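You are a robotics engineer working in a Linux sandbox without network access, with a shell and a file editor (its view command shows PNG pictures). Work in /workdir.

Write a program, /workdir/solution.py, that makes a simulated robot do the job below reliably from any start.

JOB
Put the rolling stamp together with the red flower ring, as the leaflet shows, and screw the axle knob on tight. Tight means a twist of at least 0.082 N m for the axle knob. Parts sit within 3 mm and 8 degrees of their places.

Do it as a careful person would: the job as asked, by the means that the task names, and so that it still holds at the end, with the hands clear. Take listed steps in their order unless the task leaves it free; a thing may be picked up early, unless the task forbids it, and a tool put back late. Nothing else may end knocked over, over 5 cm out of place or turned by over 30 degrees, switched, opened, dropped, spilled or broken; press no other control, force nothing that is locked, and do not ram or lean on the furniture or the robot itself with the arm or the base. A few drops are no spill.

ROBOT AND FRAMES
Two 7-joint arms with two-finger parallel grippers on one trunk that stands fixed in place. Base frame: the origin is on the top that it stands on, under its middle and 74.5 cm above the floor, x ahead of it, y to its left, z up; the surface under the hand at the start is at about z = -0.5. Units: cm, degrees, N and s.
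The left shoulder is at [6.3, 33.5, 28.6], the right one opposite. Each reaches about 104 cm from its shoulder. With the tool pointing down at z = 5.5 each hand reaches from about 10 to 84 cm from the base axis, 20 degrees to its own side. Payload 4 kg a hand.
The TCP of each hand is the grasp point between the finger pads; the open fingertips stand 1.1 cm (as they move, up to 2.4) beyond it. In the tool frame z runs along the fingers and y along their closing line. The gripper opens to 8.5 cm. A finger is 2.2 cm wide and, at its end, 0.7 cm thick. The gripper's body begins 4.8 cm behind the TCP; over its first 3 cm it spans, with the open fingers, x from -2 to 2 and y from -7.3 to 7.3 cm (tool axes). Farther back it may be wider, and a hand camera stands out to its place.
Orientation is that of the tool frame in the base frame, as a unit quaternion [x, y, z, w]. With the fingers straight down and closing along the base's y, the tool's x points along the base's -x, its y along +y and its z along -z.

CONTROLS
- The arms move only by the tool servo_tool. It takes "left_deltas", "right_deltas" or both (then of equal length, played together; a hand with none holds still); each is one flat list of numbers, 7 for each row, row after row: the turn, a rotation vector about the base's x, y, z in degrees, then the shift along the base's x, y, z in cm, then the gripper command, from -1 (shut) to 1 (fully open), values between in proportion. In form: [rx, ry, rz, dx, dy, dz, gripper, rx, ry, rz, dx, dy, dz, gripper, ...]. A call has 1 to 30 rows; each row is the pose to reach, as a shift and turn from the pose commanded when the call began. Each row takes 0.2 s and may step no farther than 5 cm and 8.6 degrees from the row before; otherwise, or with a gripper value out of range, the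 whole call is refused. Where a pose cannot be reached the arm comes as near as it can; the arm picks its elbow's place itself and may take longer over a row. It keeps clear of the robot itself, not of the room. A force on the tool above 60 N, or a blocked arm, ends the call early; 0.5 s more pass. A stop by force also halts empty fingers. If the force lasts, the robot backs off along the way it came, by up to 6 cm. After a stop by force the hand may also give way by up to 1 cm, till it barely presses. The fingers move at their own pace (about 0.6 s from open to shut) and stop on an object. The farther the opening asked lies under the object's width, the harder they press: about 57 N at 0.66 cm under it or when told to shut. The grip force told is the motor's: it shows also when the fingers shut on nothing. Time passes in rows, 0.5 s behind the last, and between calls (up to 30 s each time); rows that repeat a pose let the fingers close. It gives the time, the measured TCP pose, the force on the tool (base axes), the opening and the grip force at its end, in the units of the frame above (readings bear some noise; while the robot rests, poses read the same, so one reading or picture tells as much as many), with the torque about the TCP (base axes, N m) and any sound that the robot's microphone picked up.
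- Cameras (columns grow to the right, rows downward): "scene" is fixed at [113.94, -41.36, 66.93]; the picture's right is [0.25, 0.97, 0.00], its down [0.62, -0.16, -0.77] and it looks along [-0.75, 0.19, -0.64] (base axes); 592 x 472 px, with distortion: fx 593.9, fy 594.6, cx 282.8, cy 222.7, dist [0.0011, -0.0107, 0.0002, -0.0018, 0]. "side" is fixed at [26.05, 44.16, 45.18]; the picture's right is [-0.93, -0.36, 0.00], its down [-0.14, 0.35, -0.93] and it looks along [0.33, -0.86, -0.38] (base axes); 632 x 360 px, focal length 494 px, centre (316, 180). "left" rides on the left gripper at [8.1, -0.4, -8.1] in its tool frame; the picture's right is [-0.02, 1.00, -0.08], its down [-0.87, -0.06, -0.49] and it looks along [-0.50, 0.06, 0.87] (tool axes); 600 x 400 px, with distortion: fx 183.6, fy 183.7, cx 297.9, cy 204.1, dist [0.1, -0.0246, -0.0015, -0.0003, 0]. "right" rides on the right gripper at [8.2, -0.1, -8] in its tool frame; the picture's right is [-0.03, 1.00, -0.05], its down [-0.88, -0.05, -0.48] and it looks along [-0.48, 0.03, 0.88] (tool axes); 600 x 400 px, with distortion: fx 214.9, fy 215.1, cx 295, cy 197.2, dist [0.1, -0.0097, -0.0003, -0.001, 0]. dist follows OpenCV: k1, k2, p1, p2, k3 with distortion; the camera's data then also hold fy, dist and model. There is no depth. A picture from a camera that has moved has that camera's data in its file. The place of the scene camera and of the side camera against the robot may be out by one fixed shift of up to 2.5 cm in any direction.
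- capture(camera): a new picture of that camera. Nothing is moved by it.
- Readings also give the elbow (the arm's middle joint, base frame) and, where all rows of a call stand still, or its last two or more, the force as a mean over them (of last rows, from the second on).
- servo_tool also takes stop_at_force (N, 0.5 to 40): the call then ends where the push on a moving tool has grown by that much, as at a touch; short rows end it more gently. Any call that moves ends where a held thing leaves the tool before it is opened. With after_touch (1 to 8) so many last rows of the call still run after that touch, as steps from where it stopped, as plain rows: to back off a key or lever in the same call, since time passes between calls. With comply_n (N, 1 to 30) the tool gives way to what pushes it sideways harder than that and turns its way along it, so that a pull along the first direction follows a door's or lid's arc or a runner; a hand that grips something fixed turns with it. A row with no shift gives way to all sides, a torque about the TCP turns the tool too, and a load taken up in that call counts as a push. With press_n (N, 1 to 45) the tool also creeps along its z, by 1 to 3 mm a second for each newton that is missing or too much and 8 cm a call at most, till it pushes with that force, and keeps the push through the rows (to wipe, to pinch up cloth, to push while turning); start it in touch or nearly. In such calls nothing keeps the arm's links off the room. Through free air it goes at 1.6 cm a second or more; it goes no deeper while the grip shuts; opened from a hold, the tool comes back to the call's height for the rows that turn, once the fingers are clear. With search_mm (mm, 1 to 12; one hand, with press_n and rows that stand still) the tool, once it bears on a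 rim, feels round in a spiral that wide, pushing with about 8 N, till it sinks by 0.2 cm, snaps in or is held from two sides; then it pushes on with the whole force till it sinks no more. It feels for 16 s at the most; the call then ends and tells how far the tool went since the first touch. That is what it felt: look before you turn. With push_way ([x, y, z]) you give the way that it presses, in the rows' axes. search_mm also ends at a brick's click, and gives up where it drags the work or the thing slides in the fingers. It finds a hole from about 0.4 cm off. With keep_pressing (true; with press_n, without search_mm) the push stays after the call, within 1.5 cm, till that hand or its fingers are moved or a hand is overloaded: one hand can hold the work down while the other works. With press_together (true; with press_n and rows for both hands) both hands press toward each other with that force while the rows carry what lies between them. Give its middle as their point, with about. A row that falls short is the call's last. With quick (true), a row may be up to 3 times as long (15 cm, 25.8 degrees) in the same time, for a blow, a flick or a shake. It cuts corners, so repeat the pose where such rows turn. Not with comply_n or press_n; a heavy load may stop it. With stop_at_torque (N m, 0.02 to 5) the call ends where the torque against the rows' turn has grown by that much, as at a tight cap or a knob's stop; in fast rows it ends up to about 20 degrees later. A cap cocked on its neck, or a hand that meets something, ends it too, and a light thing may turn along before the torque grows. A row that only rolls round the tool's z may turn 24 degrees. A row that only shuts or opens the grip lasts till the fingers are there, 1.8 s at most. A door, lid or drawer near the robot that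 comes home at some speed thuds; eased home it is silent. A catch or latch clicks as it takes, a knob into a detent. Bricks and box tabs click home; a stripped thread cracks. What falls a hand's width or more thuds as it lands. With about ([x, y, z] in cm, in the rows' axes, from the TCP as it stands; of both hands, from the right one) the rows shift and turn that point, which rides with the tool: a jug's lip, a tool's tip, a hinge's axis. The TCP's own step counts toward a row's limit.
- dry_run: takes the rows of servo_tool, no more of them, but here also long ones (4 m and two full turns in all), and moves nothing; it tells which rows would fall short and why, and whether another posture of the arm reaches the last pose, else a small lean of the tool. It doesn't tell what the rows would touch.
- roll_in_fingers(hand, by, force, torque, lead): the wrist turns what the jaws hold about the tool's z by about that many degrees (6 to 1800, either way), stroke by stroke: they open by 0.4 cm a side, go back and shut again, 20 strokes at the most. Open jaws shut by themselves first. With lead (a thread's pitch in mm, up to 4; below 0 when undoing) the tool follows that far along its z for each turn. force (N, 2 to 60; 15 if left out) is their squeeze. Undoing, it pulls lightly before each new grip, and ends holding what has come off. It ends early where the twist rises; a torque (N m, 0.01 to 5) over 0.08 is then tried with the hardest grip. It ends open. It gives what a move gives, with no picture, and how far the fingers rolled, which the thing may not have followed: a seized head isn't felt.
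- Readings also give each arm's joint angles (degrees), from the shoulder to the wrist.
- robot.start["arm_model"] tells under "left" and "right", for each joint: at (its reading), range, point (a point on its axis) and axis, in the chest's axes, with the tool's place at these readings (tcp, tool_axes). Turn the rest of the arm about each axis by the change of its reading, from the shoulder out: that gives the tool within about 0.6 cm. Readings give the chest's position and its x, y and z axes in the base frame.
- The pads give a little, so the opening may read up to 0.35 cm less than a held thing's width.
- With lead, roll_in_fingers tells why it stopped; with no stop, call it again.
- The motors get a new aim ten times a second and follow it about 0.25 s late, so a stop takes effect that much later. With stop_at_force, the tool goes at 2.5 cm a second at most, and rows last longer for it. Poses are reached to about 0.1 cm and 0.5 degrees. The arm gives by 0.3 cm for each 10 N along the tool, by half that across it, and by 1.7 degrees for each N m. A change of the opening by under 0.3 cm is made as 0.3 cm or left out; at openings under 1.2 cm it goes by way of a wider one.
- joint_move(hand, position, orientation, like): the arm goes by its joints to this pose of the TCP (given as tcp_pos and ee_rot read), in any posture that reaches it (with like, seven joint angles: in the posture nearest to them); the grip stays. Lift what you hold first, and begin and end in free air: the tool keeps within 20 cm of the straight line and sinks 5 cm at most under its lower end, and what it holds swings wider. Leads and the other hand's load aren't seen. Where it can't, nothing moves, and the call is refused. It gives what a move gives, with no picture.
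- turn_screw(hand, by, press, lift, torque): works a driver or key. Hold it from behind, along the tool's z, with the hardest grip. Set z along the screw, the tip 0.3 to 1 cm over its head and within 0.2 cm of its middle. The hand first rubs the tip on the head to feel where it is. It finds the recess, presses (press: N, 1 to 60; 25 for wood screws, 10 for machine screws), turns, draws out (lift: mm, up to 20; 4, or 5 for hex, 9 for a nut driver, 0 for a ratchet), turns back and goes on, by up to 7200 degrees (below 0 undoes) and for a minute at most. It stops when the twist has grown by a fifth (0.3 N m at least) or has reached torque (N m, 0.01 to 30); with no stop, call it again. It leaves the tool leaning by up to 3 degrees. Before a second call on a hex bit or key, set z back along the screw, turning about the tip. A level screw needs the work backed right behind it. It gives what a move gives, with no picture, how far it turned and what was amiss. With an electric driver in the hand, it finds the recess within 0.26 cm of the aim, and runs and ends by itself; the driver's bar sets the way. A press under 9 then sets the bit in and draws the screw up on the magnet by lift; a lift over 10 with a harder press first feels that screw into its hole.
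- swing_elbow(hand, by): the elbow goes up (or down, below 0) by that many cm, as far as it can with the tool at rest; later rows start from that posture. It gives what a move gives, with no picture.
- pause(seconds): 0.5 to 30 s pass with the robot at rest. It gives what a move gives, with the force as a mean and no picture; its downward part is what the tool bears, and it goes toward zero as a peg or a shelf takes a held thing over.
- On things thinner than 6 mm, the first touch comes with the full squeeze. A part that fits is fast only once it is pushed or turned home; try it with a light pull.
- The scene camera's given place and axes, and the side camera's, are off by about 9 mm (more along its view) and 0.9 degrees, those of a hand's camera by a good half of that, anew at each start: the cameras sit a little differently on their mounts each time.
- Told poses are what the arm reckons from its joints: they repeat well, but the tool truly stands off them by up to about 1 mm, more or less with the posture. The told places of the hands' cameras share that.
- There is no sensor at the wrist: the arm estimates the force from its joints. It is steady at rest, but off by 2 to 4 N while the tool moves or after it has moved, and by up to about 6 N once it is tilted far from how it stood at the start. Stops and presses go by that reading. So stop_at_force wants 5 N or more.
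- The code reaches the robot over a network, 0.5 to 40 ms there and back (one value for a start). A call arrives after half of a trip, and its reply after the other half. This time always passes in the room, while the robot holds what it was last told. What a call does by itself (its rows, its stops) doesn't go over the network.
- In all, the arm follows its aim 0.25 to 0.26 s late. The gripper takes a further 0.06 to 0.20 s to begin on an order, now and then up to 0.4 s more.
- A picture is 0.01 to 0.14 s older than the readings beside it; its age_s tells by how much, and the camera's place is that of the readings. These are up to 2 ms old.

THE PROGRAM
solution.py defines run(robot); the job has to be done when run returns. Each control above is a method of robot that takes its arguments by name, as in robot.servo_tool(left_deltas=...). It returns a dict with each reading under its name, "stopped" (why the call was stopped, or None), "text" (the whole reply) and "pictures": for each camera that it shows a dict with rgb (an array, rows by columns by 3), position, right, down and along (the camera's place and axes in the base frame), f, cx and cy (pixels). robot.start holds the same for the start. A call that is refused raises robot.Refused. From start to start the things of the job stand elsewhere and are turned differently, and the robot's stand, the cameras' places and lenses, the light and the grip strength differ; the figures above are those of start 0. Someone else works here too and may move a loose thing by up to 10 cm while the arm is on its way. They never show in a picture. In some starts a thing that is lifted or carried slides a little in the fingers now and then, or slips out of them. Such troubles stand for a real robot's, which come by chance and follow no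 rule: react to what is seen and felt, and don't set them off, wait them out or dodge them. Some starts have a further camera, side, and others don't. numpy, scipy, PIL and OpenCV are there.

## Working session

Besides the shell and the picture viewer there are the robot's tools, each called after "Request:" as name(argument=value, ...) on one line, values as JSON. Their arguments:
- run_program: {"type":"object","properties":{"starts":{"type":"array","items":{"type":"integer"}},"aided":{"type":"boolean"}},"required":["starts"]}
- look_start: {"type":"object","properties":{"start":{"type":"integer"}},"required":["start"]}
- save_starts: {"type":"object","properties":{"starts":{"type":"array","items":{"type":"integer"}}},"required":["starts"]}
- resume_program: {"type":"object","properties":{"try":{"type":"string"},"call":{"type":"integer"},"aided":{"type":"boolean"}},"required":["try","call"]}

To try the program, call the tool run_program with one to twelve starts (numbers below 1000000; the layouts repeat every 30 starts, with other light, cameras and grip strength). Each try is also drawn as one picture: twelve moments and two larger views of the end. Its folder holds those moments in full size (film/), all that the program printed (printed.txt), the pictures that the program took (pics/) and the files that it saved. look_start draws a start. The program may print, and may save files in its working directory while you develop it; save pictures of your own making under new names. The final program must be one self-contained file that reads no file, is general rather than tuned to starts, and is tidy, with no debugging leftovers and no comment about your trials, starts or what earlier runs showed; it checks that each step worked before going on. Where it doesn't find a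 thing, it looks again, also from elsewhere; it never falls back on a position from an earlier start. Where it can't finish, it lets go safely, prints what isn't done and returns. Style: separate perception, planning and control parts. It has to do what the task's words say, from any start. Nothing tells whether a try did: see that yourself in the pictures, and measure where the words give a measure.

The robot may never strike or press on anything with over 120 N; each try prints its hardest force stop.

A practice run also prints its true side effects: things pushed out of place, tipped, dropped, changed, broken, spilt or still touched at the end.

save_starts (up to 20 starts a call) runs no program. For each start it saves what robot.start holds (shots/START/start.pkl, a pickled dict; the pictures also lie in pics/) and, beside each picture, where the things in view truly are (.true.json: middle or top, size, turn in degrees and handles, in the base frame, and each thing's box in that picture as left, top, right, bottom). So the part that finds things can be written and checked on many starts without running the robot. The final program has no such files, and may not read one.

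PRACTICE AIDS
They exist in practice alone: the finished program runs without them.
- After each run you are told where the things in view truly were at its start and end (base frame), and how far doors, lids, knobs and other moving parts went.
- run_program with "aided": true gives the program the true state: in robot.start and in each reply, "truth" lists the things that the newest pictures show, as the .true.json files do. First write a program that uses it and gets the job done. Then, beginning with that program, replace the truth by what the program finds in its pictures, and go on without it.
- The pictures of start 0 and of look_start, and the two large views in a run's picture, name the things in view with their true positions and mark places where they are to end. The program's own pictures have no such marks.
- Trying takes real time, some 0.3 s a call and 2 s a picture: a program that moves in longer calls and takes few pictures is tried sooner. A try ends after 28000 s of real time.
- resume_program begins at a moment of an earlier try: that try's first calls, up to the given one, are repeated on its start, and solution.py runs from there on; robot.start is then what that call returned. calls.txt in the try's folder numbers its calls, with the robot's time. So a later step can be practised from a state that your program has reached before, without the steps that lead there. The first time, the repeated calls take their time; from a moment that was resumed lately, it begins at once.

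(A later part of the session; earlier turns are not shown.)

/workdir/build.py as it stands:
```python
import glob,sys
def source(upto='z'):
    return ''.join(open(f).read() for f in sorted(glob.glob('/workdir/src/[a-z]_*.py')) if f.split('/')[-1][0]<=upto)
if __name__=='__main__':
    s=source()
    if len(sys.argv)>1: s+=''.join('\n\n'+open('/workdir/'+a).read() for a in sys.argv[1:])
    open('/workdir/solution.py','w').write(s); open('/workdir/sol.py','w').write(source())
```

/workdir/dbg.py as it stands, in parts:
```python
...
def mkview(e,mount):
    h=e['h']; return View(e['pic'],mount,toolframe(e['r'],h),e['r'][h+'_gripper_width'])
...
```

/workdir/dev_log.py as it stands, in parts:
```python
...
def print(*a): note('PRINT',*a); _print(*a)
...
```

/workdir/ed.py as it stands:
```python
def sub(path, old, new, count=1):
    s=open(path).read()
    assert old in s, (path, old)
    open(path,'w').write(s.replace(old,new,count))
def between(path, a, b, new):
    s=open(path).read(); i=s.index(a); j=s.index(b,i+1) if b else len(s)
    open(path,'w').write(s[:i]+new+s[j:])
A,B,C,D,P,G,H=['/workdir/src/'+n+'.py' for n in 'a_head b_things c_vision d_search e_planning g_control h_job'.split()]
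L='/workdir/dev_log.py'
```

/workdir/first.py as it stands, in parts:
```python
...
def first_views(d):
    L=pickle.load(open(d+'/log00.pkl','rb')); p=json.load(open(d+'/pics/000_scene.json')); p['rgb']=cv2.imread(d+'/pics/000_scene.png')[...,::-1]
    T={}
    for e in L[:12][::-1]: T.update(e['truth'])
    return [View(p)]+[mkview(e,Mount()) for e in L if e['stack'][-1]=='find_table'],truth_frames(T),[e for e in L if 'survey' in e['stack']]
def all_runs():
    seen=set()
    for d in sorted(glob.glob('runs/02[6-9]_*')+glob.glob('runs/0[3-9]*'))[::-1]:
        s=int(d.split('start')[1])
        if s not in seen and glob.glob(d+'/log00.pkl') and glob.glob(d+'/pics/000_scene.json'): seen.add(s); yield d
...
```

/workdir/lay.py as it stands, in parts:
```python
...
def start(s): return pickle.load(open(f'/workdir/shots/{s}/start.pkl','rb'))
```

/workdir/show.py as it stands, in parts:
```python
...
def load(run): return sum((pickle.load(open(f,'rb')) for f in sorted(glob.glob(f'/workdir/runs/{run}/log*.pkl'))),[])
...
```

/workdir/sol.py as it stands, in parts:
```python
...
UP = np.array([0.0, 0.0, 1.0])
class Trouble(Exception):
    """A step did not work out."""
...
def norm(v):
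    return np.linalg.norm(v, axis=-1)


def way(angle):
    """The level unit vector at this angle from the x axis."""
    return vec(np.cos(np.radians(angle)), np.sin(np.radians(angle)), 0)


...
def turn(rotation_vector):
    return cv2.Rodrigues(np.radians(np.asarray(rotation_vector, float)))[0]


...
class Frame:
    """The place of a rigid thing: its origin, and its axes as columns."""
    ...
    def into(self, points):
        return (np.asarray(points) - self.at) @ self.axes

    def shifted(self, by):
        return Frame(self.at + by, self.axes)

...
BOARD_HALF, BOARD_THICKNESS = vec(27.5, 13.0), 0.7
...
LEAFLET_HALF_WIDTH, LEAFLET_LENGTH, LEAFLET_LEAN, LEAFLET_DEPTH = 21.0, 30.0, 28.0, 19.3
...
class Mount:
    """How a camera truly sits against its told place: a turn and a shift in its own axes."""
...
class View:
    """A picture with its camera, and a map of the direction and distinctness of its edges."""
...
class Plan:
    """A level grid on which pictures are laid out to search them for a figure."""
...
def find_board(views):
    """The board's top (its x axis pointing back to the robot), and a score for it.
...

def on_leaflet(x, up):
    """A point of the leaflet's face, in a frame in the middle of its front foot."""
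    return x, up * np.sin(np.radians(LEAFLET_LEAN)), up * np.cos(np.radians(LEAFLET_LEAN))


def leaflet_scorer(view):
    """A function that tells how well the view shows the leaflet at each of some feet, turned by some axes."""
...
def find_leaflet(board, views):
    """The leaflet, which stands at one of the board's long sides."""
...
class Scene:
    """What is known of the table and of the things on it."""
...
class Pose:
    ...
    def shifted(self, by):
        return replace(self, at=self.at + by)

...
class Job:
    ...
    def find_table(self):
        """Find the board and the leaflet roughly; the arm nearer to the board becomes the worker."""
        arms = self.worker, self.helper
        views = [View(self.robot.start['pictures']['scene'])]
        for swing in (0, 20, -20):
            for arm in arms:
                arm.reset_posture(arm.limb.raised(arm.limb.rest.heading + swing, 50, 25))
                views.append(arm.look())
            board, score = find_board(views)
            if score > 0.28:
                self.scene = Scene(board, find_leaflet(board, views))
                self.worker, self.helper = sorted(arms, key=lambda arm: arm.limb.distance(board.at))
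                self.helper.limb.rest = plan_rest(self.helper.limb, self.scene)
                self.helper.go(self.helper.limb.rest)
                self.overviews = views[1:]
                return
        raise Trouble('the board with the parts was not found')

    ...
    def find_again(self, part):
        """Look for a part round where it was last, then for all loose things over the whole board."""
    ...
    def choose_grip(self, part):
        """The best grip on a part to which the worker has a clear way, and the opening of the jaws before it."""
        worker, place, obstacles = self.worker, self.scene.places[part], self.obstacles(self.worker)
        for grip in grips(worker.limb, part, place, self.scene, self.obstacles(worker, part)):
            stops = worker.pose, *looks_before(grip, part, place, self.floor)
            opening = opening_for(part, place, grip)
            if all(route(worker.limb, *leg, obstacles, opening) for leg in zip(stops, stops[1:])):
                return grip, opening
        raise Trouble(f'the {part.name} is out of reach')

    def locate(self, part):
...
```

```bash
cd /workdir && cat src/e_planning.py src/g_control.py; cat t35.py; cat t34.py; cat t31.py
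```

```text
# ======================================================================================
# Planning: reach, clearance and routes
# ======================================================================================

UPPER_ARM, FOREARM, HAND_LENGTH = 42.08, 31.43, 30.94
FINGERS_DOWN = np.diag([1.0, -1.0, -1.0])
HIGH = 34.0     # a TCP height at which the hand clears everything on the table
REST_DISTANCE = 34.0
WIDE_OPEN = 8.5


@dataclass(frozen=True)
class Pose:
    """A TCP pose: the camera's side faces the heading, and the fingers point tilt degrees that way."""
    at: np.ndarray
    heading: float
    tilt: float = 0.0

    @property
    def frame(self):
        return Frame(self.at, turn(self.heading * UP) @ turn((0, -self.tilt, 0)) @ FINGERS_DOWN)

    @staticmethod
    def placing(in_tool, point, heading, tilt=0.0):
        """The pose that brings a point given in the tool's frame to this point."""
        pose = Pose(np.zeros(3), heading, tilt)
        return pose.shifted(point - pose.frame.out(in_tool))

    def shifted(self, by):
        return replace(self, at=self.at + by)

    def at_height(self, z):
        return self.shifted((z - self.at[2]) * UP)

    def blend(self, other, share):
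        return Pose(*(a + share * (b - a) for a, b in zip(vars(self).values(), vars(other).values())))


def straight(start, goal, step=4.0, turn_step=8.0):
    """Poses from start (left out) to goal, no farther apart than the steps."""
    turning = np.hypot(goal.heading - start.heading, goal.tilt - start.tilt)
    count = int(max(norm(goal.at - start.at) / step, turning / turn_step) - 1e-6) + 1
    return [start.blend(goal, k / count) for k in range(1, count + 1)]


def hand_balls(opening):
    """The hand as balls (x, y, z, radius) in the tool's frame."""
    tip, inner = fingertip_reach(opening), opening / 2
    half = [(x, inner + 0.4, tip - back, 0.45) for x in (-0.7, 0, 0.7) for back in (0.45, 1.3, 2.2, 3.1)]
    half += [(0, inner + 1.5, tip - 5.1, 1.8), (0, 4.2 + opening / 8, -7.0, 2.2), (5.5, 2.5, -15.5, 3)]
    middle = [(0, 0, -10.5, 4.3), (8.4, 0, -9.0, 3.0), (-5.3, 0, -8.8, 3.0), (0, 0, -17, 4.8), (0, 0, -24, 5)]
    return np.array(half + [(x, -y, z, r) for x, y, z, r in half] + middle)


class Limb:
    """The geometry of one arm that keeps its elbow up."""

    def __init__(self, shoulder, hand):
        self.shoulder = shoulder
        self.rest = self.raised(self.azimuth(hand), REST_DISTANCE)

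    def raised(self, azimuth, distance, tilt=0.0):
        """A pose high over the table, this way from the shoulder."""
        return self.within_reach(Pose(self.shoulder + distance * way(azimuth), azimuth, tilt).at_height(HIGH))

    def azimuth(self, point):
        return bearing(point - self.shoulder)

    def distance(self, point):
        return norm((point - self.shoulder)[:2])

    def joints(self, tool):
        """The wrist and the elbow for this tool frame."""
        wrist = tool.out(-HAND_LENGTH * UP)
        span = wrist - self.shoulder
        cosine = (UPPER_ARM ** 2 + span @ span - FOREARM ** 2) / (2 * UPPER_ARM * norm(span))
        rise = np.arcsin(span[2] / norm(span)) + np.arccos(np.clip(cosine, -1, 1))
        return wrist, self.shoulder + UPPER_ARM * (np.cos(rise) * way(bearing(span)) + np.sin(rise) * UP)

    def slack(self, pose):
        """About how many cm the pose lies inside the arm's reach; below 0 it is outside."""
        tool = pose.frame
        wrist, elbow = self.joints(tool)
        span, azimuth = norm(wrist - self.shoulder), self.azimuth(wrist)
        return min(72.0 - span, span - 26.0, (112 - angle_between(wrist - elbow, tool.axes[:, 2])) / 2,
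                   (elbow - self.shoulder) @ way(azimuth) + 1,
                   (140 - abs(pose.heading - azimuth)) / 2)

    def within_reach(self, pose):
        """The pose itself, or the nearest one in reach towards or away from the shoulder."""
        outward = way(self.azimuth(pose.at))
        shifts = sorted(range(-40, 31), key=abs)
        return next((moved for moved in (pose.shifted(d * outward) for d in shifts)
                     if self.slack(moved) >= 0), pose)

    def balls(self, pose, opening):
        """Hand and arm as balls in the base frame."""
        tool = pose.frame
        wrist, elbow = self.joints(tool)
        hand = hand_balls(opening)
        links = np.r_[np.linspace(wrist, elbow, 6), np.linspace(elbow, self.shoulder, 7)[1:-1]]
        radii = np.minimum(3.7 + norm(links - self.shoulder) / 15, 5.5)     # the elbow may stray sideways
        return np.r_[np.c_[tool.out(hand[:, :3]), hand[:, 3]], np.c_[links, radii]]

    def swing(self, start, goal):
        """Poses from start to goal on an arc about the shoulder."""
        ends = [(self.azimuth(p.at), self.distance(p.at)) for p in (start, goal)]
        poses = straight(start, goal, step=3.0, turn_step=7.0)
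        polar = np.linspace(*ends, len(poses) + 1)[1:]
        return [self.within_reach(replace(pose, at=vec(*(self.shoulder + r * way(a))[:2], pose.at[2])))
                for pose, (a, r) in zip(poses[:-1], polar)] + [goal]


@dataclass
class Obstacles:
    """What a hand has to keep clear of, each with its margin included."""
    floor: float
    posts: np.ndarray
    leaflet: Frame
    doubt: float            # of the leaflet's place
    balls: np.ndarray = field(default_factory=lambda: np.zeros((0, 4)))

    def beside(self, limb, pose, opening):
        """The same with the other arm at this pose."""
        return replace(self, balls=limb.balls(pose, opening) + (0, 0, 0, 1.0))

    def clearance(self, balls):
        centres, radii = balls[:, :3], balls[:, 3]
        aside = norm(centres[:, None, :2] - self.posts[:, :2]) - self.posts[:, 2]
        above = centres[:, 2:] - self.posts[:, 3]
        to_posts = np.where((aside > 0) & (above > 0), np.hypot(aside, above), np.maximum(aside, above))
        to_balls = norm(centres[:, None] - self.balls[:, :3]) - self.balls[:, 3]
        x, y, z = self.leaflet.into(centres).T
        lean = np.radians(LEAFLET_LEAN)
        faces = abs(x) - LEAFLET_HALF_WIDTH, z * np.sin(lean) - y * np.cos(lean), y + 0.19 * z - LEAFLET_DEPTH
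        to_leaflet = np.maximum(np.max(faces, 0) - self.doubt, z - LEAFLET_LENGTH * np.cos(lean) - 1.0)
        to_floor = np.where(radii > 1, centres[:, 2] - self.floor, np.inf)
        return (np.c_[to_posts, to_balls, to_leaflet, to_floor].min(1) - radii).min()


def as_balls(points):
    return np.c_[points, np.full(len(points), 0.3)]


def route(limb, start, goal, obstacles, opening, load=np.zeros((0, 3)), lowest=9.5):
    """Poses of a clear way from start to goal, low but at least lowest over the board; None if there is none.

    load: points of what the hand holds, in the tool's frame.
    """
    def clearance(pose):
        return obstacles.clearance(np.r_[limb.balls(pose, opening), as_balls(pose.frame.out(load))])

    ends = [(pose.at, min(clearance(pose) - 0.1, 0.5)) for pose in (start, goal)]
    least_slack = min(limb.slack(start), limb.slack(goal), 0) - 0.5

    def passable(pose):
        needed = min([0.5] + [allowed for at, allowed in ends if norm((pose.at - at)[:2]) < 5])
        return limb.slack(pose) >= least_slack and clearance(pose) >= needed

    for height in (*(obstacles.floor + lowest + vec(0, 4, 10)), HIGH - 6, HIGH, HIGH + 6):
        up, over = (limb.within_reach(p.at_height(height)) if p.at[2] < height else p for p in (start, goal))
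        for crossing in (straight, limb.swing):
            corners = [start, up, *crossing(up, over), goal]
            legs = [(a, b) for a, b in zip(corners, corners[1:]) if a is not b]
            if all(passable(pose) for a, b in legs for pose in straight(a, b, step=2.0)):
                return [pose for a, b in legs for pose in straight(a, b, step=4.5, turn_step=8.4)]
    return None


def room(limb, pose, obstacles, opening, reserve=0.0):
    """The clearance of the arm at a pose; far below 0 if the pose is out of reach."""
    return obstacles.clearance(limb.balls(pose, opening)) if limb.slack(pose) >= reserve else -9.0


# ======================================================================================
# Planning: looks, grips and places to work at
# ======================================================================================

UNDER_CAMERA = vec(8.2, 0, 9)   # a spot of the tool's frame that the camera sees straight along the fingers
GRIP_TILTS = (0, 10, -10, 20, -20, 30, -30, 37, -37, 45, -45)
GRIP_SKEWS = (0, 15, -15, 30, -30)     # between the jaws and the handle's sides
HANDLE_END = replace(HANDLE, along=14.5, squeeze=0.4)
HOLD_OPENING = 5.5


def attitudes(limb, point, tilts=GRIP_TILTS, wish=(0, 0), tilt_cost=1 / 4):
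    """Headings and tilts for working at a point, each with its cost; the nearest to the wish first."""
    return sorted((abs(swing - wish[0]) / 60 + abs(tilt - wish[1]) * tilt_cost, limb.azimuth(point) + swing, tilt)
                  for swing in range(-135, 136, 15) for tilt in tilts)


def lengthwise(limb, handle, part, tilts=GRIP_TILTS, skews=(0,)):
    """The attitudes in which the fingers close across the handle's grip."""
    azimuth = limb.azimuth(handle.out((part.along, 0, 0)))
    return sorted((abs(swing) / 60 + abs(tilt) / 20 + abs(skew) / 3, azimuth + swing, tilt)
                  for skew in skews for swing in wrap(handle.yaw + skew - azimuth + vec(0, 180)) for tilt in tilts)


def plan_rest(limb, scene):
    """Where an idle arm waits: swung outward, unless that is to the leaflet's side, where a wall may be."""
    sense = np.sign(np.cross(scene.leaflet.axes[:, 1], way(limb.rest.heading))[2])
    outward = sense == np.sign(limb.shoulder[1])
    return limb.raised(limb.rest.heading + 40 * sense, REST_DISTANCE) if outward else limb.rest


def plan_look(limb, point, spot, wish, obstacles, opening):
    """A clear pose that has the point at this spot of the tool's frame, or higher; None if there is none."""
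    for _, heading, tilt in attitudes(limb, point, wish=wish, tilt_cost=1 / 20):
        pose = Pose.placing(spot, point, heading, tilt)
        pose = pose.at_height(max(pose.at[2], obstacles.floor + 11))
        if room(limb, pose, obstacles, opening) >= 1.0:
            return pose
    return None


def gripping(part, place, heading, tilt, scene):
    """The pose at which the fingers close on a part, and how far up its side their tips then are."""
    axis, reach = place.axes[:, 2], fingertip_reach(part.width)
    lean = Pose(place.at, heading, tilt).frame.axes[:, 0] @ axis
    off_middle = -0.6 * np.clip(lean / 0.4, -1, 1)
    height = part.tips + (1.1 - abs(off_middle)) * abs(lean)
    pose = Pose.placing((off_middle, 0, reach), place.out((part.along, 0, height)), heading, tilt)
    corners = pose.frame.out([(x, side * (part.width / 2 + y), reach)
                              for x in (-1.1, 0, 1.1) for y in (0, 1.5) for side in (-1, 1)])
    lift = max(0.0, (scene.ground(corners, margin=0.2) + 0.15 - corners[:, 2]).max())
    return pose.shifted(lift * axis), height + lift


def looks_before(grip, part, place, floor):
    """Two poses to look at a part from: one with the camera over it, one just over the grip."""
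    over = Pose.placing(UNDER_CAMERA, place.out((part.along, 0, part.shape.height)), grip.heading, grip.tilt)
    return over.at_height(max(over.at[2], floor + 10)), grip.shifted((part.shape.height - part.tips + 1.5) * UP)


def squared_up(part, place, grip):
    """A part's place once the jaws have closed on it: they turn the handle parallel to them."""
    if part is not HANDLE:
        return place
    yaw = place.yaw + wrap(2 * (grip.heading - place.yaw)) / 2
    return Frame.level(place.out((part.along, 0, 0)) - part.along * way(yaw), yaw)


def opening_for(part, place, grip):
    return part.opening if norm(squared_up(part, place, grip).at - place.at) < 1.5 else WIDE_OPEN


def grips(limb, part, place, scene, obstacles, tilts=GRIP_TILTS):
    """The poses in which the part can be looked at and taken, the best first."""
    found = []
    options = lengthwise(limb, place, part, tilts, GRIP_SKEWS) if part is HANDLE else attitudes(limb, place.at, tilts)
    for cost, heading, tilt in options:
        grip, tips = gripping(part, place, heading, tilt, scene)
        cant = abs(90 - angle_between(grip.frame.axes[:, 1], place.axes[:, 2]))
        if cant > 6 or tips > part.shape.height - 0.25 or (found and cost > min(found)[0] + 3):
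            continue
        opening = opening_for(part, place, grip)
        gap = room(limb, grip, obstacles, opening)
        if opening > part.opening:
            gap = min(gap, obstacles.clearance(as_balls(squared_up(part, place, grip).out(part.shape.rim_points()))))
        if gap >= 0.15 and all(room(limb, look, obstacles, opening) >= 0.3
                               for look in looks_before(grip, part, place, obstacles.floor)):
            found.append((cost + cant / 4 + 5 * (tips - part.tips) + max(1.5 - gap, 0), heading, tilt))
    return [gripping(part, place, heading, tilt, scene)[0] for _, heading, tilt in sorted(found)]


def board_spots(scene, step):
    x, y = (np.arange(-half, half + 0.1, step) for half in BOARD_HALF - 3.5)
    return scene.board.out([(*spot, 0) for spot in itertools.product(x, y)])


def plan_lay_down(limb, part, held, scene, obstacles):
    """The poses that stand a held part on a free spot where it can be taken from straight above."""
    axis = held.axes[:, 2]
    tilt = np.degrees(np.arctan2(axis[0], -axis[2]))
    body = scene.shape(part).rim_points()
    for spot in sorted(board_spots(scene, 2.0), key=lambda spot: abs(limb.distance(spot) - 48 - tilt / 3)):
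        for _, heading, _ in attitudes(limb, spot, (tilt,)):
            pose = Pose.placing(held.at, spot, heading, tilt)
            place = Frame.level(spot, (pose.frame @ held).yaw)
            if (scene.inset(place.out(body)).min() > 0 and obstacles.clearance(as_balls(place.out(body))) >= 3.0
                    and room(limb, pose, obstacles, part.opening, 1.0) >= 1.0):
                if grips(limb, part, place, scene, obstacles, (0,)):
                    yield pose
                break


@dataclass
class Station:
    """How the arms work on the handle at one place."""
    handle: Frame
    heading: float          # of the hand that puts the parts on
    hold: Pose              # of the hand that keeps the handle from turning
    stroke: tuple           # the headings from and to which the knob is turned


def over_axle(handle, heading):
    """The pose that has the camera straight over the axle."""
    return Pose.placing(UNDER_CAMERA, handle.at + AXLE_TOP * UP, heading)


def backed_off(pose, by=8.0):
    return pose.shifted(-by * pose.frame.axes[:, 2])


def plan_stroke(worker, handle, obstacles, reserve):
    """The headings from and to which the hand can turn the knob, half a turn apart at the most."""
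    azimuth = worker.azimuth(handle.at)

    def clear(heading):
        return room(worker, Pose(handle.at + 8.5 * UP, heading), obstacles, 3.8, reserve) >= 0.5 + reserve / 2

    runs = [list(run) for ok, run in itertools.groupby(azimuth + np.arange(-130, 131, 10), clear) if ok]
    run = max(runs, key=len, default=[azimuth])
    last = max(run[0], min(azimuth - 75, run[-1] - 150))
    return min(run[-1], last + 150), last


def plan_station(worker, helper, handle, scene, obstacles, reserve=0.0):
    """How both arms can work on the handle at this place; None if they can't."""
    if (scene.inset(handle.out([(0, 0, 0), (12, 0, 0)])) < (1.5 + reserve / 2, 0.5)).any():
        return None

    def awkwardness(heading):
        """From across the handle, the camera sees all of its grip."""
        askew = abs(abs(wrap(heading - handle.yaw)) - 100)
        return abs(heading - worker.azimuth(handle.at) - 20) + 3 * max(askew - 30, 0)

    gap, options = 0.5 + reserve / 2, []
    for _, heading, tilt in lengthwise(helper, handle, HANDLE_END, (30, -30, 40, -40, 20, -20, 50)):
        hold = gripping(HANDLE_END, handle, heading, tilt, scene)[0]
        if all(room(helper, pose, obstacles, HOLD_OPENING, reserve) >= gap for pose in (hold, backed_off(hold))):
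            shared = obstacles.beside(helper, hold, HOLD_OPENING)
            options.append((hold, shared, plan_stroke(worker, handle, shared, reserve)))
    for hold, shared, (first, last) in sorted(options, key=lambda option: round(np.diff(option[2])[0])):
        if first - last < 70 + 20 * reserve:
            break
        for heading in sorted(np.arange(last, first + 1, 10), key=awkwardness):
            watch = over_axle(handle, heading)
            needs = ((watch, shared, 6.9), (Pose(handle.at + 3 * UP, heading), obstacles, 3.1),
                     (Pose(handle.at + 5 * UP, heading), obstacles, 6.3))
            if all(room(worker, *need, reserve) >= gap for need in needs):
                way_in = obstacles.beside(worker, watch, 3.8 + reserve)
                if route(helper, helper.rest, backed_off(hold), way_in, HOLD_OPENING):
                    return Station(handle, heading, hold, (first, last))
    return None


def plan_relocation(worker, helper, grip, held, scene, obstacles):
    """The poses that stand the held handle where both arms can work on it, the nearest first."""
    now = grip.frame @ held
    places = [Frame.level(spot, now.yaw + swing) for spot in board_spots(scene, 2.7) for swing in range(-180, 180, 15)]
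    places.sort(key=lambda place: norm(place.at - now.at) + abs(wrap(place.yaw - now.yaw)) / 12)
    body = scene.shape(HANDLE).rim_points()
    for (reserve, gap), place in itertools.product(((2.0, 3.0), (0.7, 1.5)), places):
        if (scene.inset(place.out((14, 0, 0))) < 1
                or worker.slack(Pose(place.at + 14 * UP, worker.azimuth(place.at))) < reserve
                or obstacles.clearance(as_balls(place.out(body))) < gap):
            continue
        pose = carried_to(worker, held, grip, place)
        if (room(worker, pose, obstacles, HANDLE.opening, 0.7) >= 0.7
                and plan_station(worker, helper, place, scene, obstacles, reserve)):
            yield pose


def carried_to(limb, held, grip, place):
    """The pose, tilted like the grip, that brings what is held to this place."""
    azimuth = limb.azimuth(place.at)
    heading = azimuth + wrap(grip.heading + place.yaw - (grip.frame @ held).yaw - azimuth)
    return Pose.placing(held.at, place.at, heading, grip.tilt)


# ======================================================================================
# Control: one arm
# ======================================================================================

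FIRM_GRIP = 5.0


class Arm:
    """Moves one hand and keeps its latest readings."""

    def __init__(self, robot, side):
        self.robot, self.side, self.reading = robot, side, robot.start
        joints = robot.start['arm_model'][side]['point']
        self.limb = Limb(vec(*joints[0][:2], joints[1][2]) + robot.start['chest position'], self.tool.at)
        self.mount = Mount()
        self.aim = self.tool                # what the arm was last told
        self.pose = Pose(self.tool.at, self.tool.yaw)
        self.opening = WIDE_OPEN

    def _read(self, name):
        return np.array(self.reading[f'{self.side}_{name}'], float)

    def _call(self, control, **arguments):
        try:
            self.reading = getattr(self.robot, control)(**arguments)
        except self.robot.Refused as refusal:
            raise Trouble(f'the {self.side} arm refused a move ({refusal})') from refusal

    @property
    def tool(self):
        return Frame(self._read('tcp_pos'), Rotation.from_quat(self._read('ee_rot')).as_matrix())

    @property
    def width(self):
        return float(self._read('gripper_width'))

    @property
    def holds(self):
        return self._read('gripper_force') > 1.2

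    @property
    def twist(self):
        """The torque on the tool about the upright, with the arm's own error in it."""
        return self._read('torque')[2]

    def follow(self, poses, settle=1, **stops):
        """Run through the poses; tells whether the arm got to the last."""
        poses = list(poses) + [poses[-1]] * settle
        for first in range(0, len(poses), 30):
            chunk = poses[first:first + 30]
            rows = [[*turn_vector(frame.axes @ self.aim.axes.T), *(frame.at - self.aim.at),
                     np.clip(self.opening / WIDE_OPEN * 2 - 1, -1, 1)] for frame in (p.frame for p in chunk)]
            self._call('servo_tool', **{f'{self.side}_deltas': np.ravel(rows).tolist()}, **stops)
            self.pose, self.aim = chunk[-1], chunk[-1].frame
            if self.reading['stopped'] or self._miss(self.pose) > 1.0:
                near, self.aim = min(chunk, key=self._miss), self.tool
                self.pose = replace(near, at=self.aim.at, heading=near.heading + wrap(self.aim.yaw - near.frame.yaw))
                return False
        return True

    def _miss(self, pose):
        return norm(pose.at - self.tool.at) + norm(turn_vector(pose.frame.axes @ self.tool.axes.T)) / 5

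    def go(self, pose, step=3.0, settle=1, **stops):
        return self.follow(straight(self.pose, pose, step), settle, **stops)

    def rise(self, height):
        """Go up to this height, straight up for the first bit."""
        if self.pose.at[2] < height - 0.5:
            self.go(self.pose.shifted(min(1.5, height - self.pose.at[2]) * UP), step=0.75, settle=0)
            self.go(self.limb.within_reach(self.pose.at_height(height)))

    def set_jaws(self, opening):
        self.opening = opening
        self.follow([self.pose], settle=2)

    def close_on(self, part):
        """Close the jaws on a part; on a soft one step by step, till they press firmly."""
        for squeeze in part.squeeze + np.arange(0, part.give + 0.1, 0.45):
            self.set_jaws(part.width - squeeze)
            if self._read('gripper_force') > FIRM_GRIP:
                break
        if not self.holds or self.width > part.width + 0.3:
            raise Trouble(f'the fingers did not get hold of the {part.name}')

    def lift_elbow(self):
        """Bring the elbow up again, where the plans expect it, if it has sunk sideways."""
        sunk = self.limb.joints(self.tool)[1][2] - self._read('elbow')[2]
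        if sunk > 4.0:
            with contextlib.suppress(Trouble):
                self._call('swing_elbow', hand=self.side, by=float(sunk - 1.0))

    def reset_posture(self, pose):
        """Go to a pose by the joints, ending with the elbow up and the wrist untwisted."""
        azimuth = self.limb.azimuth(pose.at) * (-1 if self.side == 'left' else 1)
        self._call('joint_move', hand=self.side, position=pose.at.tolist(), like=[float(azimuth), 15, 0, 80, 0, 70, 0],
                   orientation=Rotation.from_matrix(pose.frame.axes).as_quat().tolist())
        self.pose, self.aim = pose, pose.frame
        self.follow([pose])

    def look(self):
        picture = self.robot.capture(camera=self.side)['pictures'][self.side]
        return View(picture, self.mount, self.tool, self.width)
from first import *
import sol,time
C=[(-21,0,0),(21,0,0),(-21,14,26),(21,14,26)]; rec=[]
_p=Plan.pool
def pool(self,*a,**k): r=_p(self,*a,**k); rec.append(r); return r
Plan.pool=pool
for d in list(all_runs())[int(sys.argv[1])::2]:
    V,F,S=first_views(d)
    if not S: continue
    rec.clear(); t=time.time(); l=find_leaflet(Frame(*S[0]['board']),V); m=[r.max() for r in rec]
    print(d[5:],'err %.1f right %.2f wrong %.2f ratio %.2f %.0fs'%(norm(l.out(C)-F['rolling stamp leaflet'].out(C)).max(),max(m[:29]),max(m[29:]),max(m[29:])/max(m[:29]),time.time()-t),flush=True)
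from show import *
seen=set()
for d in sorted(glob.glob('runs/02[6-9]_*')+glob.glob('runs/0[3-9]*'))[::-1]:
    s=int(d.split('start')[1])
    if s in seen or not glob.glob(d+'/log00.pkl'): continue
    seen.add(s); L=pickle.load(open(d+'/log00.pkl','rb')); S=[e for e in L if 'survey' in e['stack']][:8]; after=[e for e in L if e['places'] and 'survey' not in e['stack']]
    if not S or not after: continue
    T={}
    for e in L[:12]: T.update(e['truth'])
    F=truth_frames(T); t=F['rolling stamp leaflet']; C=[(-21,0,0),(21,0,0),(-21,14,26),(21,14,26)]
    e=[norm(Frame(*x['leaflet']).out(C)-t.out(C)).max() for x in (S[0],after[0])]
    b=norm((S[0]['board'][0]-after[0]['board'][0])[:2])
    if e[0]>4 or e[1]>1.5 or b>2.5: print(d,np.round(e,1),'board %.1f'%b)
print(len(seen))
# whole survey, offline, against the truth; old result in brackets
from show import *
import time
seen=set(); cases=[]
for d in sorted(glob.glob('runs/02[6-9]_*')+glob.glob('runs/0[3-9]*'))[::-1]:
    s=int(d.split('start')[1])
    if s not in seen and glob.glob(d+'/log00.pkl'): seen.add(s); cases.append(d)
if len(sys.argv)>2: cases=['runs/'+a for a in sys.argv[2:]]
else: cases=cases[int(sys.argv[1])::2]
for d in cases:
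    L=pickle.load(open(d+'/log00.pkl','rb')); S=[e for e in L if 'survey' in e['stack']][:8]
    after=[e for e in L if e['places'] and 'survey' not in e['stack']]
    if not S or not after: continue
    T={}
    for e in S: T.update(e['truth'])
    F=truth_frames(T); m=Mount(); V=[mkview(e,m) for e in S]; t=time.time()
    sc=Scene(Frame(*S[0]['board']),Frame(*S[0]['leaflet'])); sc.take_stock(V,m); old=scene_of(after[0])
    def err(sc):
        E={n:sc.places[p].at-F[n].at for n,p in NAMES.items() if n in F and p in sc.places}
        a=max(E,key=lambda n:norm(E[n][:2])); b=max((n for n in E if T[n]['tilt']<3),key=lambda n:abs(E[n][2]))
        return 'xy %.2f %s z %+.2f %s floor %+.2f'%(norm(E[a][:2]),NAMES[a].name[:3],E[b][2],NAMES[b].name[:3],sc.board.at[2]-np.median([F[n].at[2] for n in E]))
    print(d[5:],err(sc),'[',err(old),'] mz %.2f %.0fs'%(m.error[5],time.time()-t),flush=True)
```

```bash
cd /workdir && export OMP_NUM_THREADS=1 && python build.py dev_log.py && cat first.py && cat > t36.py <<'E'
from first import *
import sol,time
C=[(-21,0,0),(21,0,0),(-21,14,26),(21,14,26)]
runs=['runs/'+r for r in '030_start78 030_start6 031_start84 028_start13'.split()]
for d in runs[int(sys.argv[1])::2]:
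    V,F,S=first_views(d)
    out=[]
    for doubt in (2.5,4,6):
        V[0].doubt=doubt
        l=find_leaflet(Frame(*S[0]['board']),V)
        out.append(norm(l.out(C)-F['rolling stamp leaflet'].out(C)).max())
    l=find_leaflet(Frame(*S[0]['board']),V[1:]); out.append(norm(l.out(C)-F['rolling stamp leaflet'].out(C)).max())
    l=find_leaflet(Frame(*S[0]['board']),V[:1]); out.append(norm(l.out(C)-F['rolling stamp leaflet'].out(C)).max())
    print(d,np.round(out,1),flush=True)
E
(python t36.py 0 & python t36.py 1; wait)
```

```text
from show import *
import json
def first_views(d):
    L=pickle.load(open(d+'/log00.pkl','rb')); p=json.load(open(d+'/pics/000_scene.json')); p['rgb']=cv2.imread(d+'/pics/000_scene.png')[...,::-1]
    T={}
    for e in L[:12][::-1]: T.update(e['truth'])
    return [View(p)]+[mkview(e,Mount()) for e in L if e['stack'][-1]=='find_table'],truth_frames(T),[e for e in L if 'survey' in e['stack']]
def all_runs():
    seen=set()
    for d in sorted(glob.glob('runs/02[6-9]_*')+glob.glob('runs/0[3-9]*'))[::-1]:
        s=int(d.split('start')[1])
        if s not in seen and glob.glob(d+'/log00.pkl') and glob.glob(d+'/pics/000_scene.json'): seen.add(s); yield d
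if __name__=='__main__':
    ims=[]
    for a in sys.argv[1:]:
        V,F,S=first_views('runs/'+a); l=find_leaflet(Frame(*S[0]['board']),V)
        for v in V:
            im=np.clip(v.rgb,0,255).astype(np.uint8)[...,::-1].copy()
            for f,c in ((F['rolling stamp leaflet'],(0,255,0)),(l,(0,0,255))):
                for q in v.project(f.out([on_leaflet(*s) for s in LEAFLET_PRINT])): cv2.circle(im,(int(q[0]),int(q[1])),3,c,1)
            ims.append(cv2.resize(im,(600,400)))
    mont(ims,'v/a.png',3,600,['']*len(ims))
runs/030_start78 [13.8  2.4  1.9  1.9  8.9]
runs/030_start6 [ 9.8  9.8  9.8  0.5 10. ]
runs/031_start84 [7.3 1.8 1.1 1.1 7.3]
runs/028_start13 [7.3 1.9 0.6 0.6 7.3]
```

```bash
cd /workdir && export OMP_NUM_THREADS=1 && cat > t36.py <<'E'
from first import *
import sol,time
C=[(-21,0,0),(21,0,0),(-21,14,26),(21,14,26)]
def maps(board,views):
    scorers=[leaflet_scorer(v) for v in views]; R=[]
    for side, swing in itertools.product((0, 180), np.arange(-28, 28.1, 2)):
        plan = Plan(board @ Frame(22 * way(side + 90) - BOARD_THICKNESS * UP), (26, 11), 0.75)
        axes = turn((board.yaw + side + swing) * UP)
        nearest_end = abs(board.into(plan.points)[..., 1]) - LEAFLET_HALF_WIDTH / 2 * abs(way(swing)[1])
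        R.append((plan.points,axes,nearest_end < BOARD_HALF[1] - 2,[s(plan.points,axes).astype(np.float32) for s in scorers]))
    return R
os.makedirs('lm',exist_ok=True)
for d in list(all_runs())[int(sys.argv[1])::2]:
    V,F,S=first_views(d)
    if not S: continue
    t=F['rolling stamp leaflet']
    pickle.dump((maps(Frame(*S[0]['board']),V),(t.at,t.axes)),open('lm/'+d[5:]+'.pkl','wb'))
E
sed -i 's/^import sol,time/import sol,time,os/' t36.py
(timeout 560 python t36.py 0 & timeout 560 python t36.py 1; wait); ls lm | wc -l
```

```text
61
```

```bash
cd /workdir && export OMP_NUM_THREADS=1 && cat > t37.py <<'E'
from show import *
C=[(-21,0,0),(21,0,0),(-21,14,26),(21,14,26)]
def ev(R,doubt,w):
    best=[]
    for P,axes,bad,M in R:
        s=0
        for k,m in enumerate(M):
            n=2*int((doubt if k==0 else 0.9)/0.75)+1
            s=s+(w if k==0 else 1)*(0.8*cv2.dilate(m,np.ones((n,n)))+0.2*m)
        s[bad]=0; best.append((s.max(),Frame(P.reshape(-1,3)[s.argmax()],axes)))
    m=[b[0] for b in best]
    return best[int(np.argmax(m))][1], max(m[29:])/max(m[:29])
opts=[(2.5,1),(2.5,0),(2.5,.25),(2.5,.5),(5,1),(5,.5),(5,.25)]
E=[];Q=[]
for f in sorted(glob.glob('lm/*.pkl')):
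    R,t=pickle.load(open(f,'rb')); t=Frame(*t)
    r=[ev(R,*o) for o in opts]
    e=[norm(l.out(C)-t.out(C)).max() for l,_ in r]; E.append(e); Q.append([q for _,q in r])
    if max(e)>3: print(f,np.round(e,1),np.round(Q[-1],2))
print(np.round(np.max(E,0),1),np.round(np.mean(E,0),2),np.round(np.max(Q,0),2))
E
python t37.py
```

```text
lm/028_start13.pkl [7.3 0.6 0.6 0.6 1.2 1.2 1.2] [0.23 0.26 0.26 0.27 0.18 0.21 0.23]
lm/030_start6.pkl [ 9.8  0.5 10.2  8.8  9.8  7.5  7.5] [0.19 0.49 0.4  0.28 0.2  0.29 0.38]
lm/030_start78.pkl [13.8  1.9  1.4  1.4  2.4  1.9  1.9] [0.29 0.38 0.4  0.41 0.25 0.31 0.34]
lm/031_start84.pkl [7.3 1.1 1.1 1.9 1.1 1.1 1.1] [0.25 0.35 0.36 0.36 0.21 0.26 0.3 ]
lm/033_start96.pkl [ 1.6 21.4  1.6  1.6  1.6  1.6  1.6] [0.32 0.57 0.49 0.39 0.33 0.4  0.5 ]
lm/036_start126.pkl [ 1.2 13.8 13.8  1.2  1.2  1.2 13.8] [0.44 0.5  0.57 0.53 0.46 0.53 0.56]
[13.8 21.4 13.8  8.8  9.8  7.5 13.8] [1.69 1.57 1.37 1.16 1.19 1.1  1.33] [0.74 0.6  0.58 0.65 0.73 0.64 0.58]
```

```bash
cd /workdir && export OMP_NUM_THREADS=1 && cat > t38.py <<'E'
from first import *
import time
for d in list(all_runs())[int(sys.argv[1])::2]:
    V,F,S=first_views(d)
    if not S: continue
    b=[f for n,f in F.items() if 'board' in n or 'mat' in n or 'tray' in n][0]
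    out=[]
    for doubt in (2.5,5):
        V[0].doubt=doubt; t=time.time()
        f,s=find_board(V[:3]); out+=[norm((f.at-b.at)[:2]),s]
    print(d[5:],np.round(out,2),'%.0fs'%(time.time()-t),flush=True)
E
(timeout 570 python t38.py 0 > o0.txt & timeout 570 python t38.py 1 > o1.txt; wait); cat o0.txt o1.txt; python first.py 030_start6
```

```text
036_start136 [0.   0.46 0.   0.46] 7s
036_start131 [0.94 0.51 1.28 0.51] 7s
036_start127 [0.36 0.58 0.42 0.58] 7s
036_start123 [0.81 0.37 0.81 0.4 ] 7s
036_start121 [0.5  0.56 0.5  0.56] 7s
036_start115 [0.71 0.49 0.71 0.49] 6s
035_start99 [0.36 0.53 0.36 0.53] 6s
035_start112 [0.63 0.5  0.63 0.51] 7s
035_start110 [0.45 0.55 0.45 0.55] 7s
035_start108 [1.02 0.37 1.02 0.37] 7s
035_start106 [0.   0.54 0.5  0.54] 7s
035_start104 [0.22 0.46 0.22 0.46] 6s
033_start98 [0.85 0.52 0.85 0.52] 7s
033_start96 [0.32 0.57 0.32 0.57] 6s
033_start92 [0.92 0.5  0.92 0.5 ] 7s
033_start89 [0.22 0.51 0.22 0.51] 6s
033_start102 [0.71 0.36 0.71 0.41] 6s
033_start100 [0.54 0.46 0.58 0.46] 6s
031_start91 [0.71 0.48 0.71 0.5 ] 6s
031_start87 [0.7  0.55 0.7  0.55] 6s
031_start85 [0.32 0.45 0.5  0.46] 6s
031_start83 [1.12 0.53 1.12 0.53] 6s
031_start70 [1.04 0.48 1.04 0.48] 6s
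030_start81 [0.36 0.55 0.36 0.55] 6s
030_start77 [0.2  0.48 0.2  0.48] 6s
030_start74 [1.14 0.45 1.14 0.45] 7s
030_start65 [0.5  0.56 0.45 0.56] 7s
029_start7 [1.13 0.59 1.13 0.59] 7s
029_start2 [0.32 0.48 0.5  0.49] 7s
029_start12 [0.92 0.45 0.92 0.45] 6s
028_start13 [0.7  0.36 0.7  0.39] 6s
036_start135 [1.56 0.51 1.94 0.53] 7s
036_start128 [0.42 0.44 0.36 0.44] 6s
036_start126 [0.82 0.52 0.82 0.52] 7s
036_start122 [0.22 0.47 0.5  0.48] 7s
036_start116 [0.1  0.54 0.1  0.54] 7s
036_start114 [1.2  0.47 1.2  0.47] 6s
035_start113 [0.32 0.49 0.45 0.5 ] 6s
035_start111 [0.42 0.55 0.42 0.55] 6s
035_start109 [0.32 0.52 0.32 0.52] 6s
035_start107 [0.54 0.5  0.54 0.5 ] 6s
035_start105 [0.57 0.6  0.57 0.6 ] 6s
035_start103 [0.54 0.42 0.54 0.42] 6s
033_start97 [0.36 0.53 0.73 0.59] 6s
033_start94 [0.22 0.55 0.22 0.55] 6s
033_start90 [0.32 0.52 0.32 0.52] 6s
033_start79 [0.81 0.58 0.81 0.58] 6s
033_start101 [0.58 0.43 0.58 0.43] 6s
031_start93 [1.   0.46 1.   0.46] 6s
031_start88 [0.14 0.53 0.41 0.54] 6s
031_start86 [1.5  0.47 0.51 0.5 ] 6s
031_start84 [1.41 0.43 0.92 0.49] 6s
031_start80 [0.67 0.54 0.32 0.56] 6s
030_start82 [0.5  0.55 0.5  0.55] 6s
030_start78 [0.3  0.34 0.3  0.34] 6s
030_start75 [0.41 0.56 0.14 0.57] 6s
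030_start73 [2.15 0.44 2.15 0.44] 6s
030_start6 [0.5  0.45 0.95 0.45] 7s
029_start4 [0.45 0.54 0.45 0.54] 7s
029_start16 [0.   0.5  0.5  0.53] 7s
028_start8 [0.82 0.48 0.82 0.48] 6s
```

View /workdir/v/a.png

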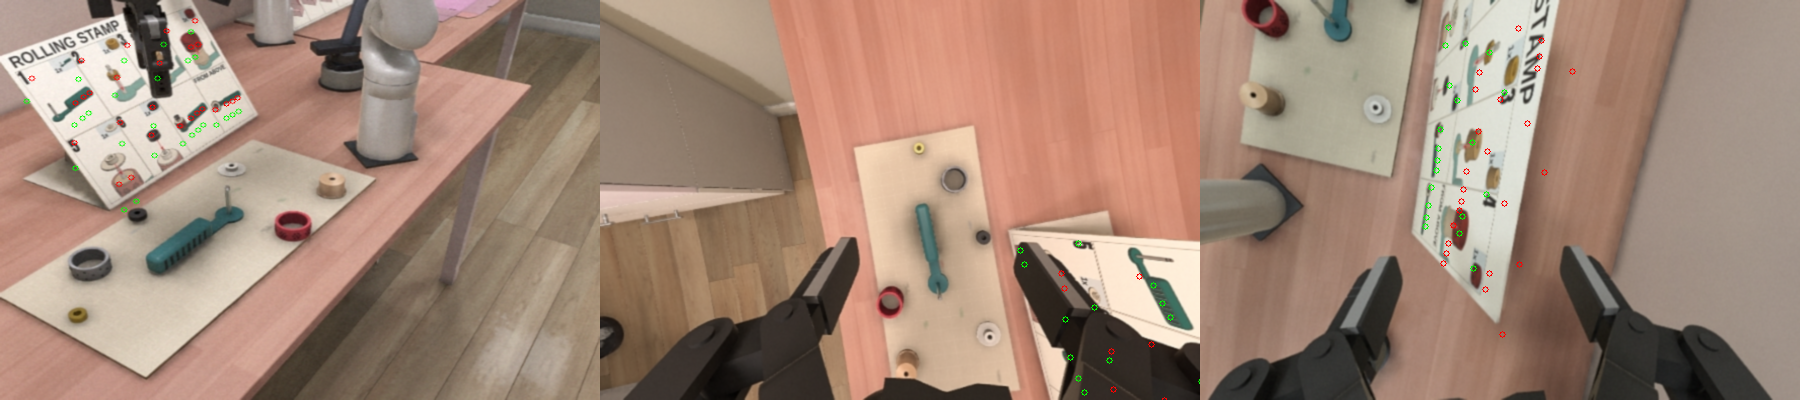

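```bash
cd /workdir && export OMP_NUM_THREADS=1 && cat > t38.py <<'E'
from first import *
import time
C=[(-21,0,0),(21,0,0),(-21,14,26),(21,14,26)]
for d in list(all_runs())[int(sys.argv[1])::2]:
    V,F,S=first_views(d)
    if not S: continue
    b=Frame(*S[0]['board']); t=time.time()
    f,s=find_board(V[:1]); sh=b.at-f.at
    V[0].told=V[0].told.shifted(sh)
    l=find_leaflet(b,V)
    print(d[5:],np.round(sh[:2],1),'%.2f err %.1f'%(s,norm(l.out(C)-F['rolling stamp leaflet'].out(C)).max()),'%.0fs'%(time.time()-t),flush=True)
E
(timeout 570 python t38.py 0 > o0.txt & timeout 570 python t38.py 1 > o1.txt; wait); cat o0.txt o1.txt
```

```text
036_start136 [2.5 0.5] 0.33 err 1.2 9s
036_start131 [0. 3.] 0.35 err 0.8 7s
036_start127 [-0.5  2. ] 0.38 err 1.2 7s
036_start123 [-3.  -4.5] 0.28 err 3.0 7s
036_start121 [ 1.5 -1. ] 0.41 err 1.9 7s
036_start115 [1.5 1.5] 0.32 err 1.2 7s
035_start99 [0.  0.5] 0.37 err 0.5 7s
035_start112 [-0.5 -3. ] 0.41 err 0.4 7s
035_start110 [-0.5 -0.5] 0.40 err 0.7 7s
035_start108 [2.5 1.5] 0.30 err 1.1 7s
035_start106 [2.5 1.5] 0.38 err 1.5 8s
035_start104 [2. 1.] 0.34 err 1.3 7s
033_start98 [1. 0.] 0.34 err 0.6 8s
033_start96 [ 0.  -0.5] 0.44 err 1.6 8s
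033_start92 [1.5 1. ] 0.34 err 1.3 8s
033_start89 [1.5 3. ] 0.39 err 0.6 8s
033_start102 [4.5 1.5] 0.30 err 1.1 8s
033_start100 [ 3.5 -1.5] 0.30 err 1.2 8s
031_start91 [ 5. -3.] 0.34 err 2.5 8s
031_start87 [-0.5  0.5] 0.40 err 0.8 8s
031_start85 [1.5 2.5] 0.28 err 0.5 7s
031_start83 [-2.5  0.5] 0.38 err 0.6 7s
031_start70 [-1.5  0.5] 0.38 err 0.6 8s
030_start81 [ 2. -1.] 0.35 err 0.6 7s
030_start77 [ 0.5 -0.5] 0.37 err 0.7 8s
030_start74 [1. 0.] 0.37 err 1.3 7s
030_start65 [2.5 0. ] 0.40 err 0.8 7s
029_start7 [0. 0.] 0.39 err 0.8 8s
029_start2 [2.5 3. ] 0.31 err 1.2 8s
029_start12 [-0.5  1. ] 0.37 err 1.7 7s
028_start13 [0.  4.5] 0.30 err 1.5 7s
036_start135 [3. 0.] 0.45 err 2.0 9s
036_start128 [0.5 3. ] 0.29 err 0.5 7s
036_start126 [-0.5 -1.5] 0.41 err 0.8 7s
036_start122 [ 0.  -2.5] 0.31 err 2.6 7s
036_start116 [0.5 1. ] 0.37 err 0.5 7s
036_start114 [1.  0.5] 0.33 err 1.5 7s
035_start113 [1.  2.5] 0.39 err 1.2 7s
035_start111 [0.  1.5] 0.42 err 1.0 7s
035_start109 [1.5 1. ] 0.36 err 0.4 7s
035_start107 [0.5 1.5] 0.33 err 0.9 8s
035_start105 [1.  0.5] 0.40 err 1.2 7s
035_start103 [-1.5  1. ] 0.35 err 1.7 7s
033_start97 [3.5 1. ] 0.37 err 1.2 8s
033_start94 [-0.5  2. ] 0.41 err 0.3 8s
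033_start90 [-0.5 -0.5] 0.37 err 1.2 8s
033_start79 [1. 0.] 0.40 err 0.8 7s
033_start101 [0.5 0.5] 0.28 err 1.1 8s
031_start93 [0.5 0. ] 0.33 err 1.5 7s
031_start88 [-0.5  3. ] 0.31 err 0.6 7s
031_start86 [-2.5 -1.5] 0.31 err 1.1 7s
031_start84 [3.5 0. ] 0.35 err 1.1 7s
031_start80 [ 3. -2.] 0.42 err 1.2 7s
030_start82 [-0.5  1. ] 0.42 err 0.4 7s
030_start78 [8. 5.] 0.31 err 1.9 7s
030_start75 [3. 2.] 0.39 err 1.6 8s
030_start73 [-1.   2.5] 0.37 err 1.6 7s
030_start6 [2. 7.] 0.27 err 0.7 7s
029_start4 [0.  0.5] 0.37 err 0.8 7s
029_start16 [-1.5  3. ] 0.39 err 0.8 7s
028_start8 [-0.5  1.5] 0.32 err 1.5 7s
```

```bash
cd /workdir && export OMP_NUM_THREADS=1 && python - <<'E'
from ed import *
sub(H,"""        views = [View(self.robot.start['pictures']['scene'])]
""","""        fixed, views = View(self.robot.start['pictures']['scene']), []
""")
sub(H,"""            board, score = find_board(views)
            if score > 0.28:
                self.scene = Scene(board, find_leaflet(board, views))
""","""            board, score = find_board([fixed, *views])
            if score > 0.28:
                align(fixed, board)
                self.scene, self.overviews = Scene(board, find_leaflet(board, [fixed, *views])), views
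""")
sub(H,"""                self.overviews = views[1:]
""","")
sub(D,"""def on_leaflet(x, up):""",'''def align(view, board):
    """Shift a view's camera so that it shows the board at this place."""
    view.told = view.told.shifted(board.at - find_board([view])[0].at)


def on_leaflet(x, up):''')
sub(H,"""                return grip, opening
        raise Trouble(f'the {part.name} is out of reach')""","""                return grip, opening
        self.find_again(part)
        raise Trouble(f'the {part.name} is out of reach')""")
E
python build.py dev_log.py; cat > t39.py <<'E'
from first import *
import time
C=[(-21,0,0),(21,0,0),(-21,14,26),(21,14,26)]
for d in list(all_runs())[int(sys.argv[1])::2]:
    V,F,S=first_views(d)
    if not S: continue
    L=pickle.load(open(d+'/log00.pkl','rb')); after=[e for e in L if e['places'] and 'survey' not in e['stack']]
    if not after: continue
    m=Mount(); m.error=np.array(after[0]['mount']) if 'mount' in after[0] else m.error
    t=time.time()
    l=find_leaflet(Frame(*after[0]['board']),V[1:]+[mkview(e,m) for e in S[:8]])
    print(d[5:],'err %.1f'%(norm(l.out(C)-F['rolling stamp leaflet'].out(C)).max()),'%.0fs'%(time.time()-t),list(after[0].keys()) if d.endswith('136') else '',flush=True)
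E
(timeout 570 python t39.py 0 > o0.txt & timeout 570 python t39.py 1 > o1.txt; wait); cat o0.txt o1.txt | paste - - - -
```

```text
036_start136 err 0.3 23s ['n', 'pic', 'h', 'r', 'truth', 'mount', 'part', 'held', 'stack', 'places', 'stacked', 'board', 'leaflet']	036_start131 err 0.6 24s 	036_start127 err 0.3 24s 	036_start123 err 0.7 24s 
036_start121 err 0.8 24s 	036_start115 err 0.4 24s 	035_start99 err 0.5 24s 	035_start112 err 0.6 24s 
035_start110 err 0.7 25s 	035_start108 err 0.7 25s 	035_start106 err 0.3 26s 	035_start104 err 0.2 24s 
033_start98 err 0.4 25s 	033_start96 err 0.4 24s 	033_start92 err 1.4 23s 	033_start89 err 1.0 23s 
033_start102 err 0.9 23s 	033_start100 err 1.1 24s 	031_start91 err 0.6 25s 	031_start87 err 0.7 24s 
031_start85 err 0.7 23s 	031_start83 err 0.7 24s 	031_start70 err 0.4 25s 	036_start135 err 1.0 23s 
036_start128 err 0.7 23s 	036_start126 err 0.9 23s 	036_start122 err 1.1 24s 	036_start116 err 0.7 24s 
036_start114 err 1.0 24s 	035_start113 err 1.1 23s 	035_start111 err 1.0 24s 	035_start109 err 0.3 24s 
035_start107 err 1.0 24s 	035_start105 err 0.8 26s 	035_start103 err 0.5 25s 	033_start97 err 0.4 23s 
033_start94 err 0.7 24s 	033_start90 err 0.8 24s 	033_start79 err 0.2 24s 	033_start101 err 1.2 23s 
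031_start93 err 1.2 23s 	031_start88 err 0.7 24s 	031_start86 err 0.7 24s 	031_start84 err 0.6 23s 
031_start80 err 0.5 24s 	030_start82 err 0.5 24s 		
```

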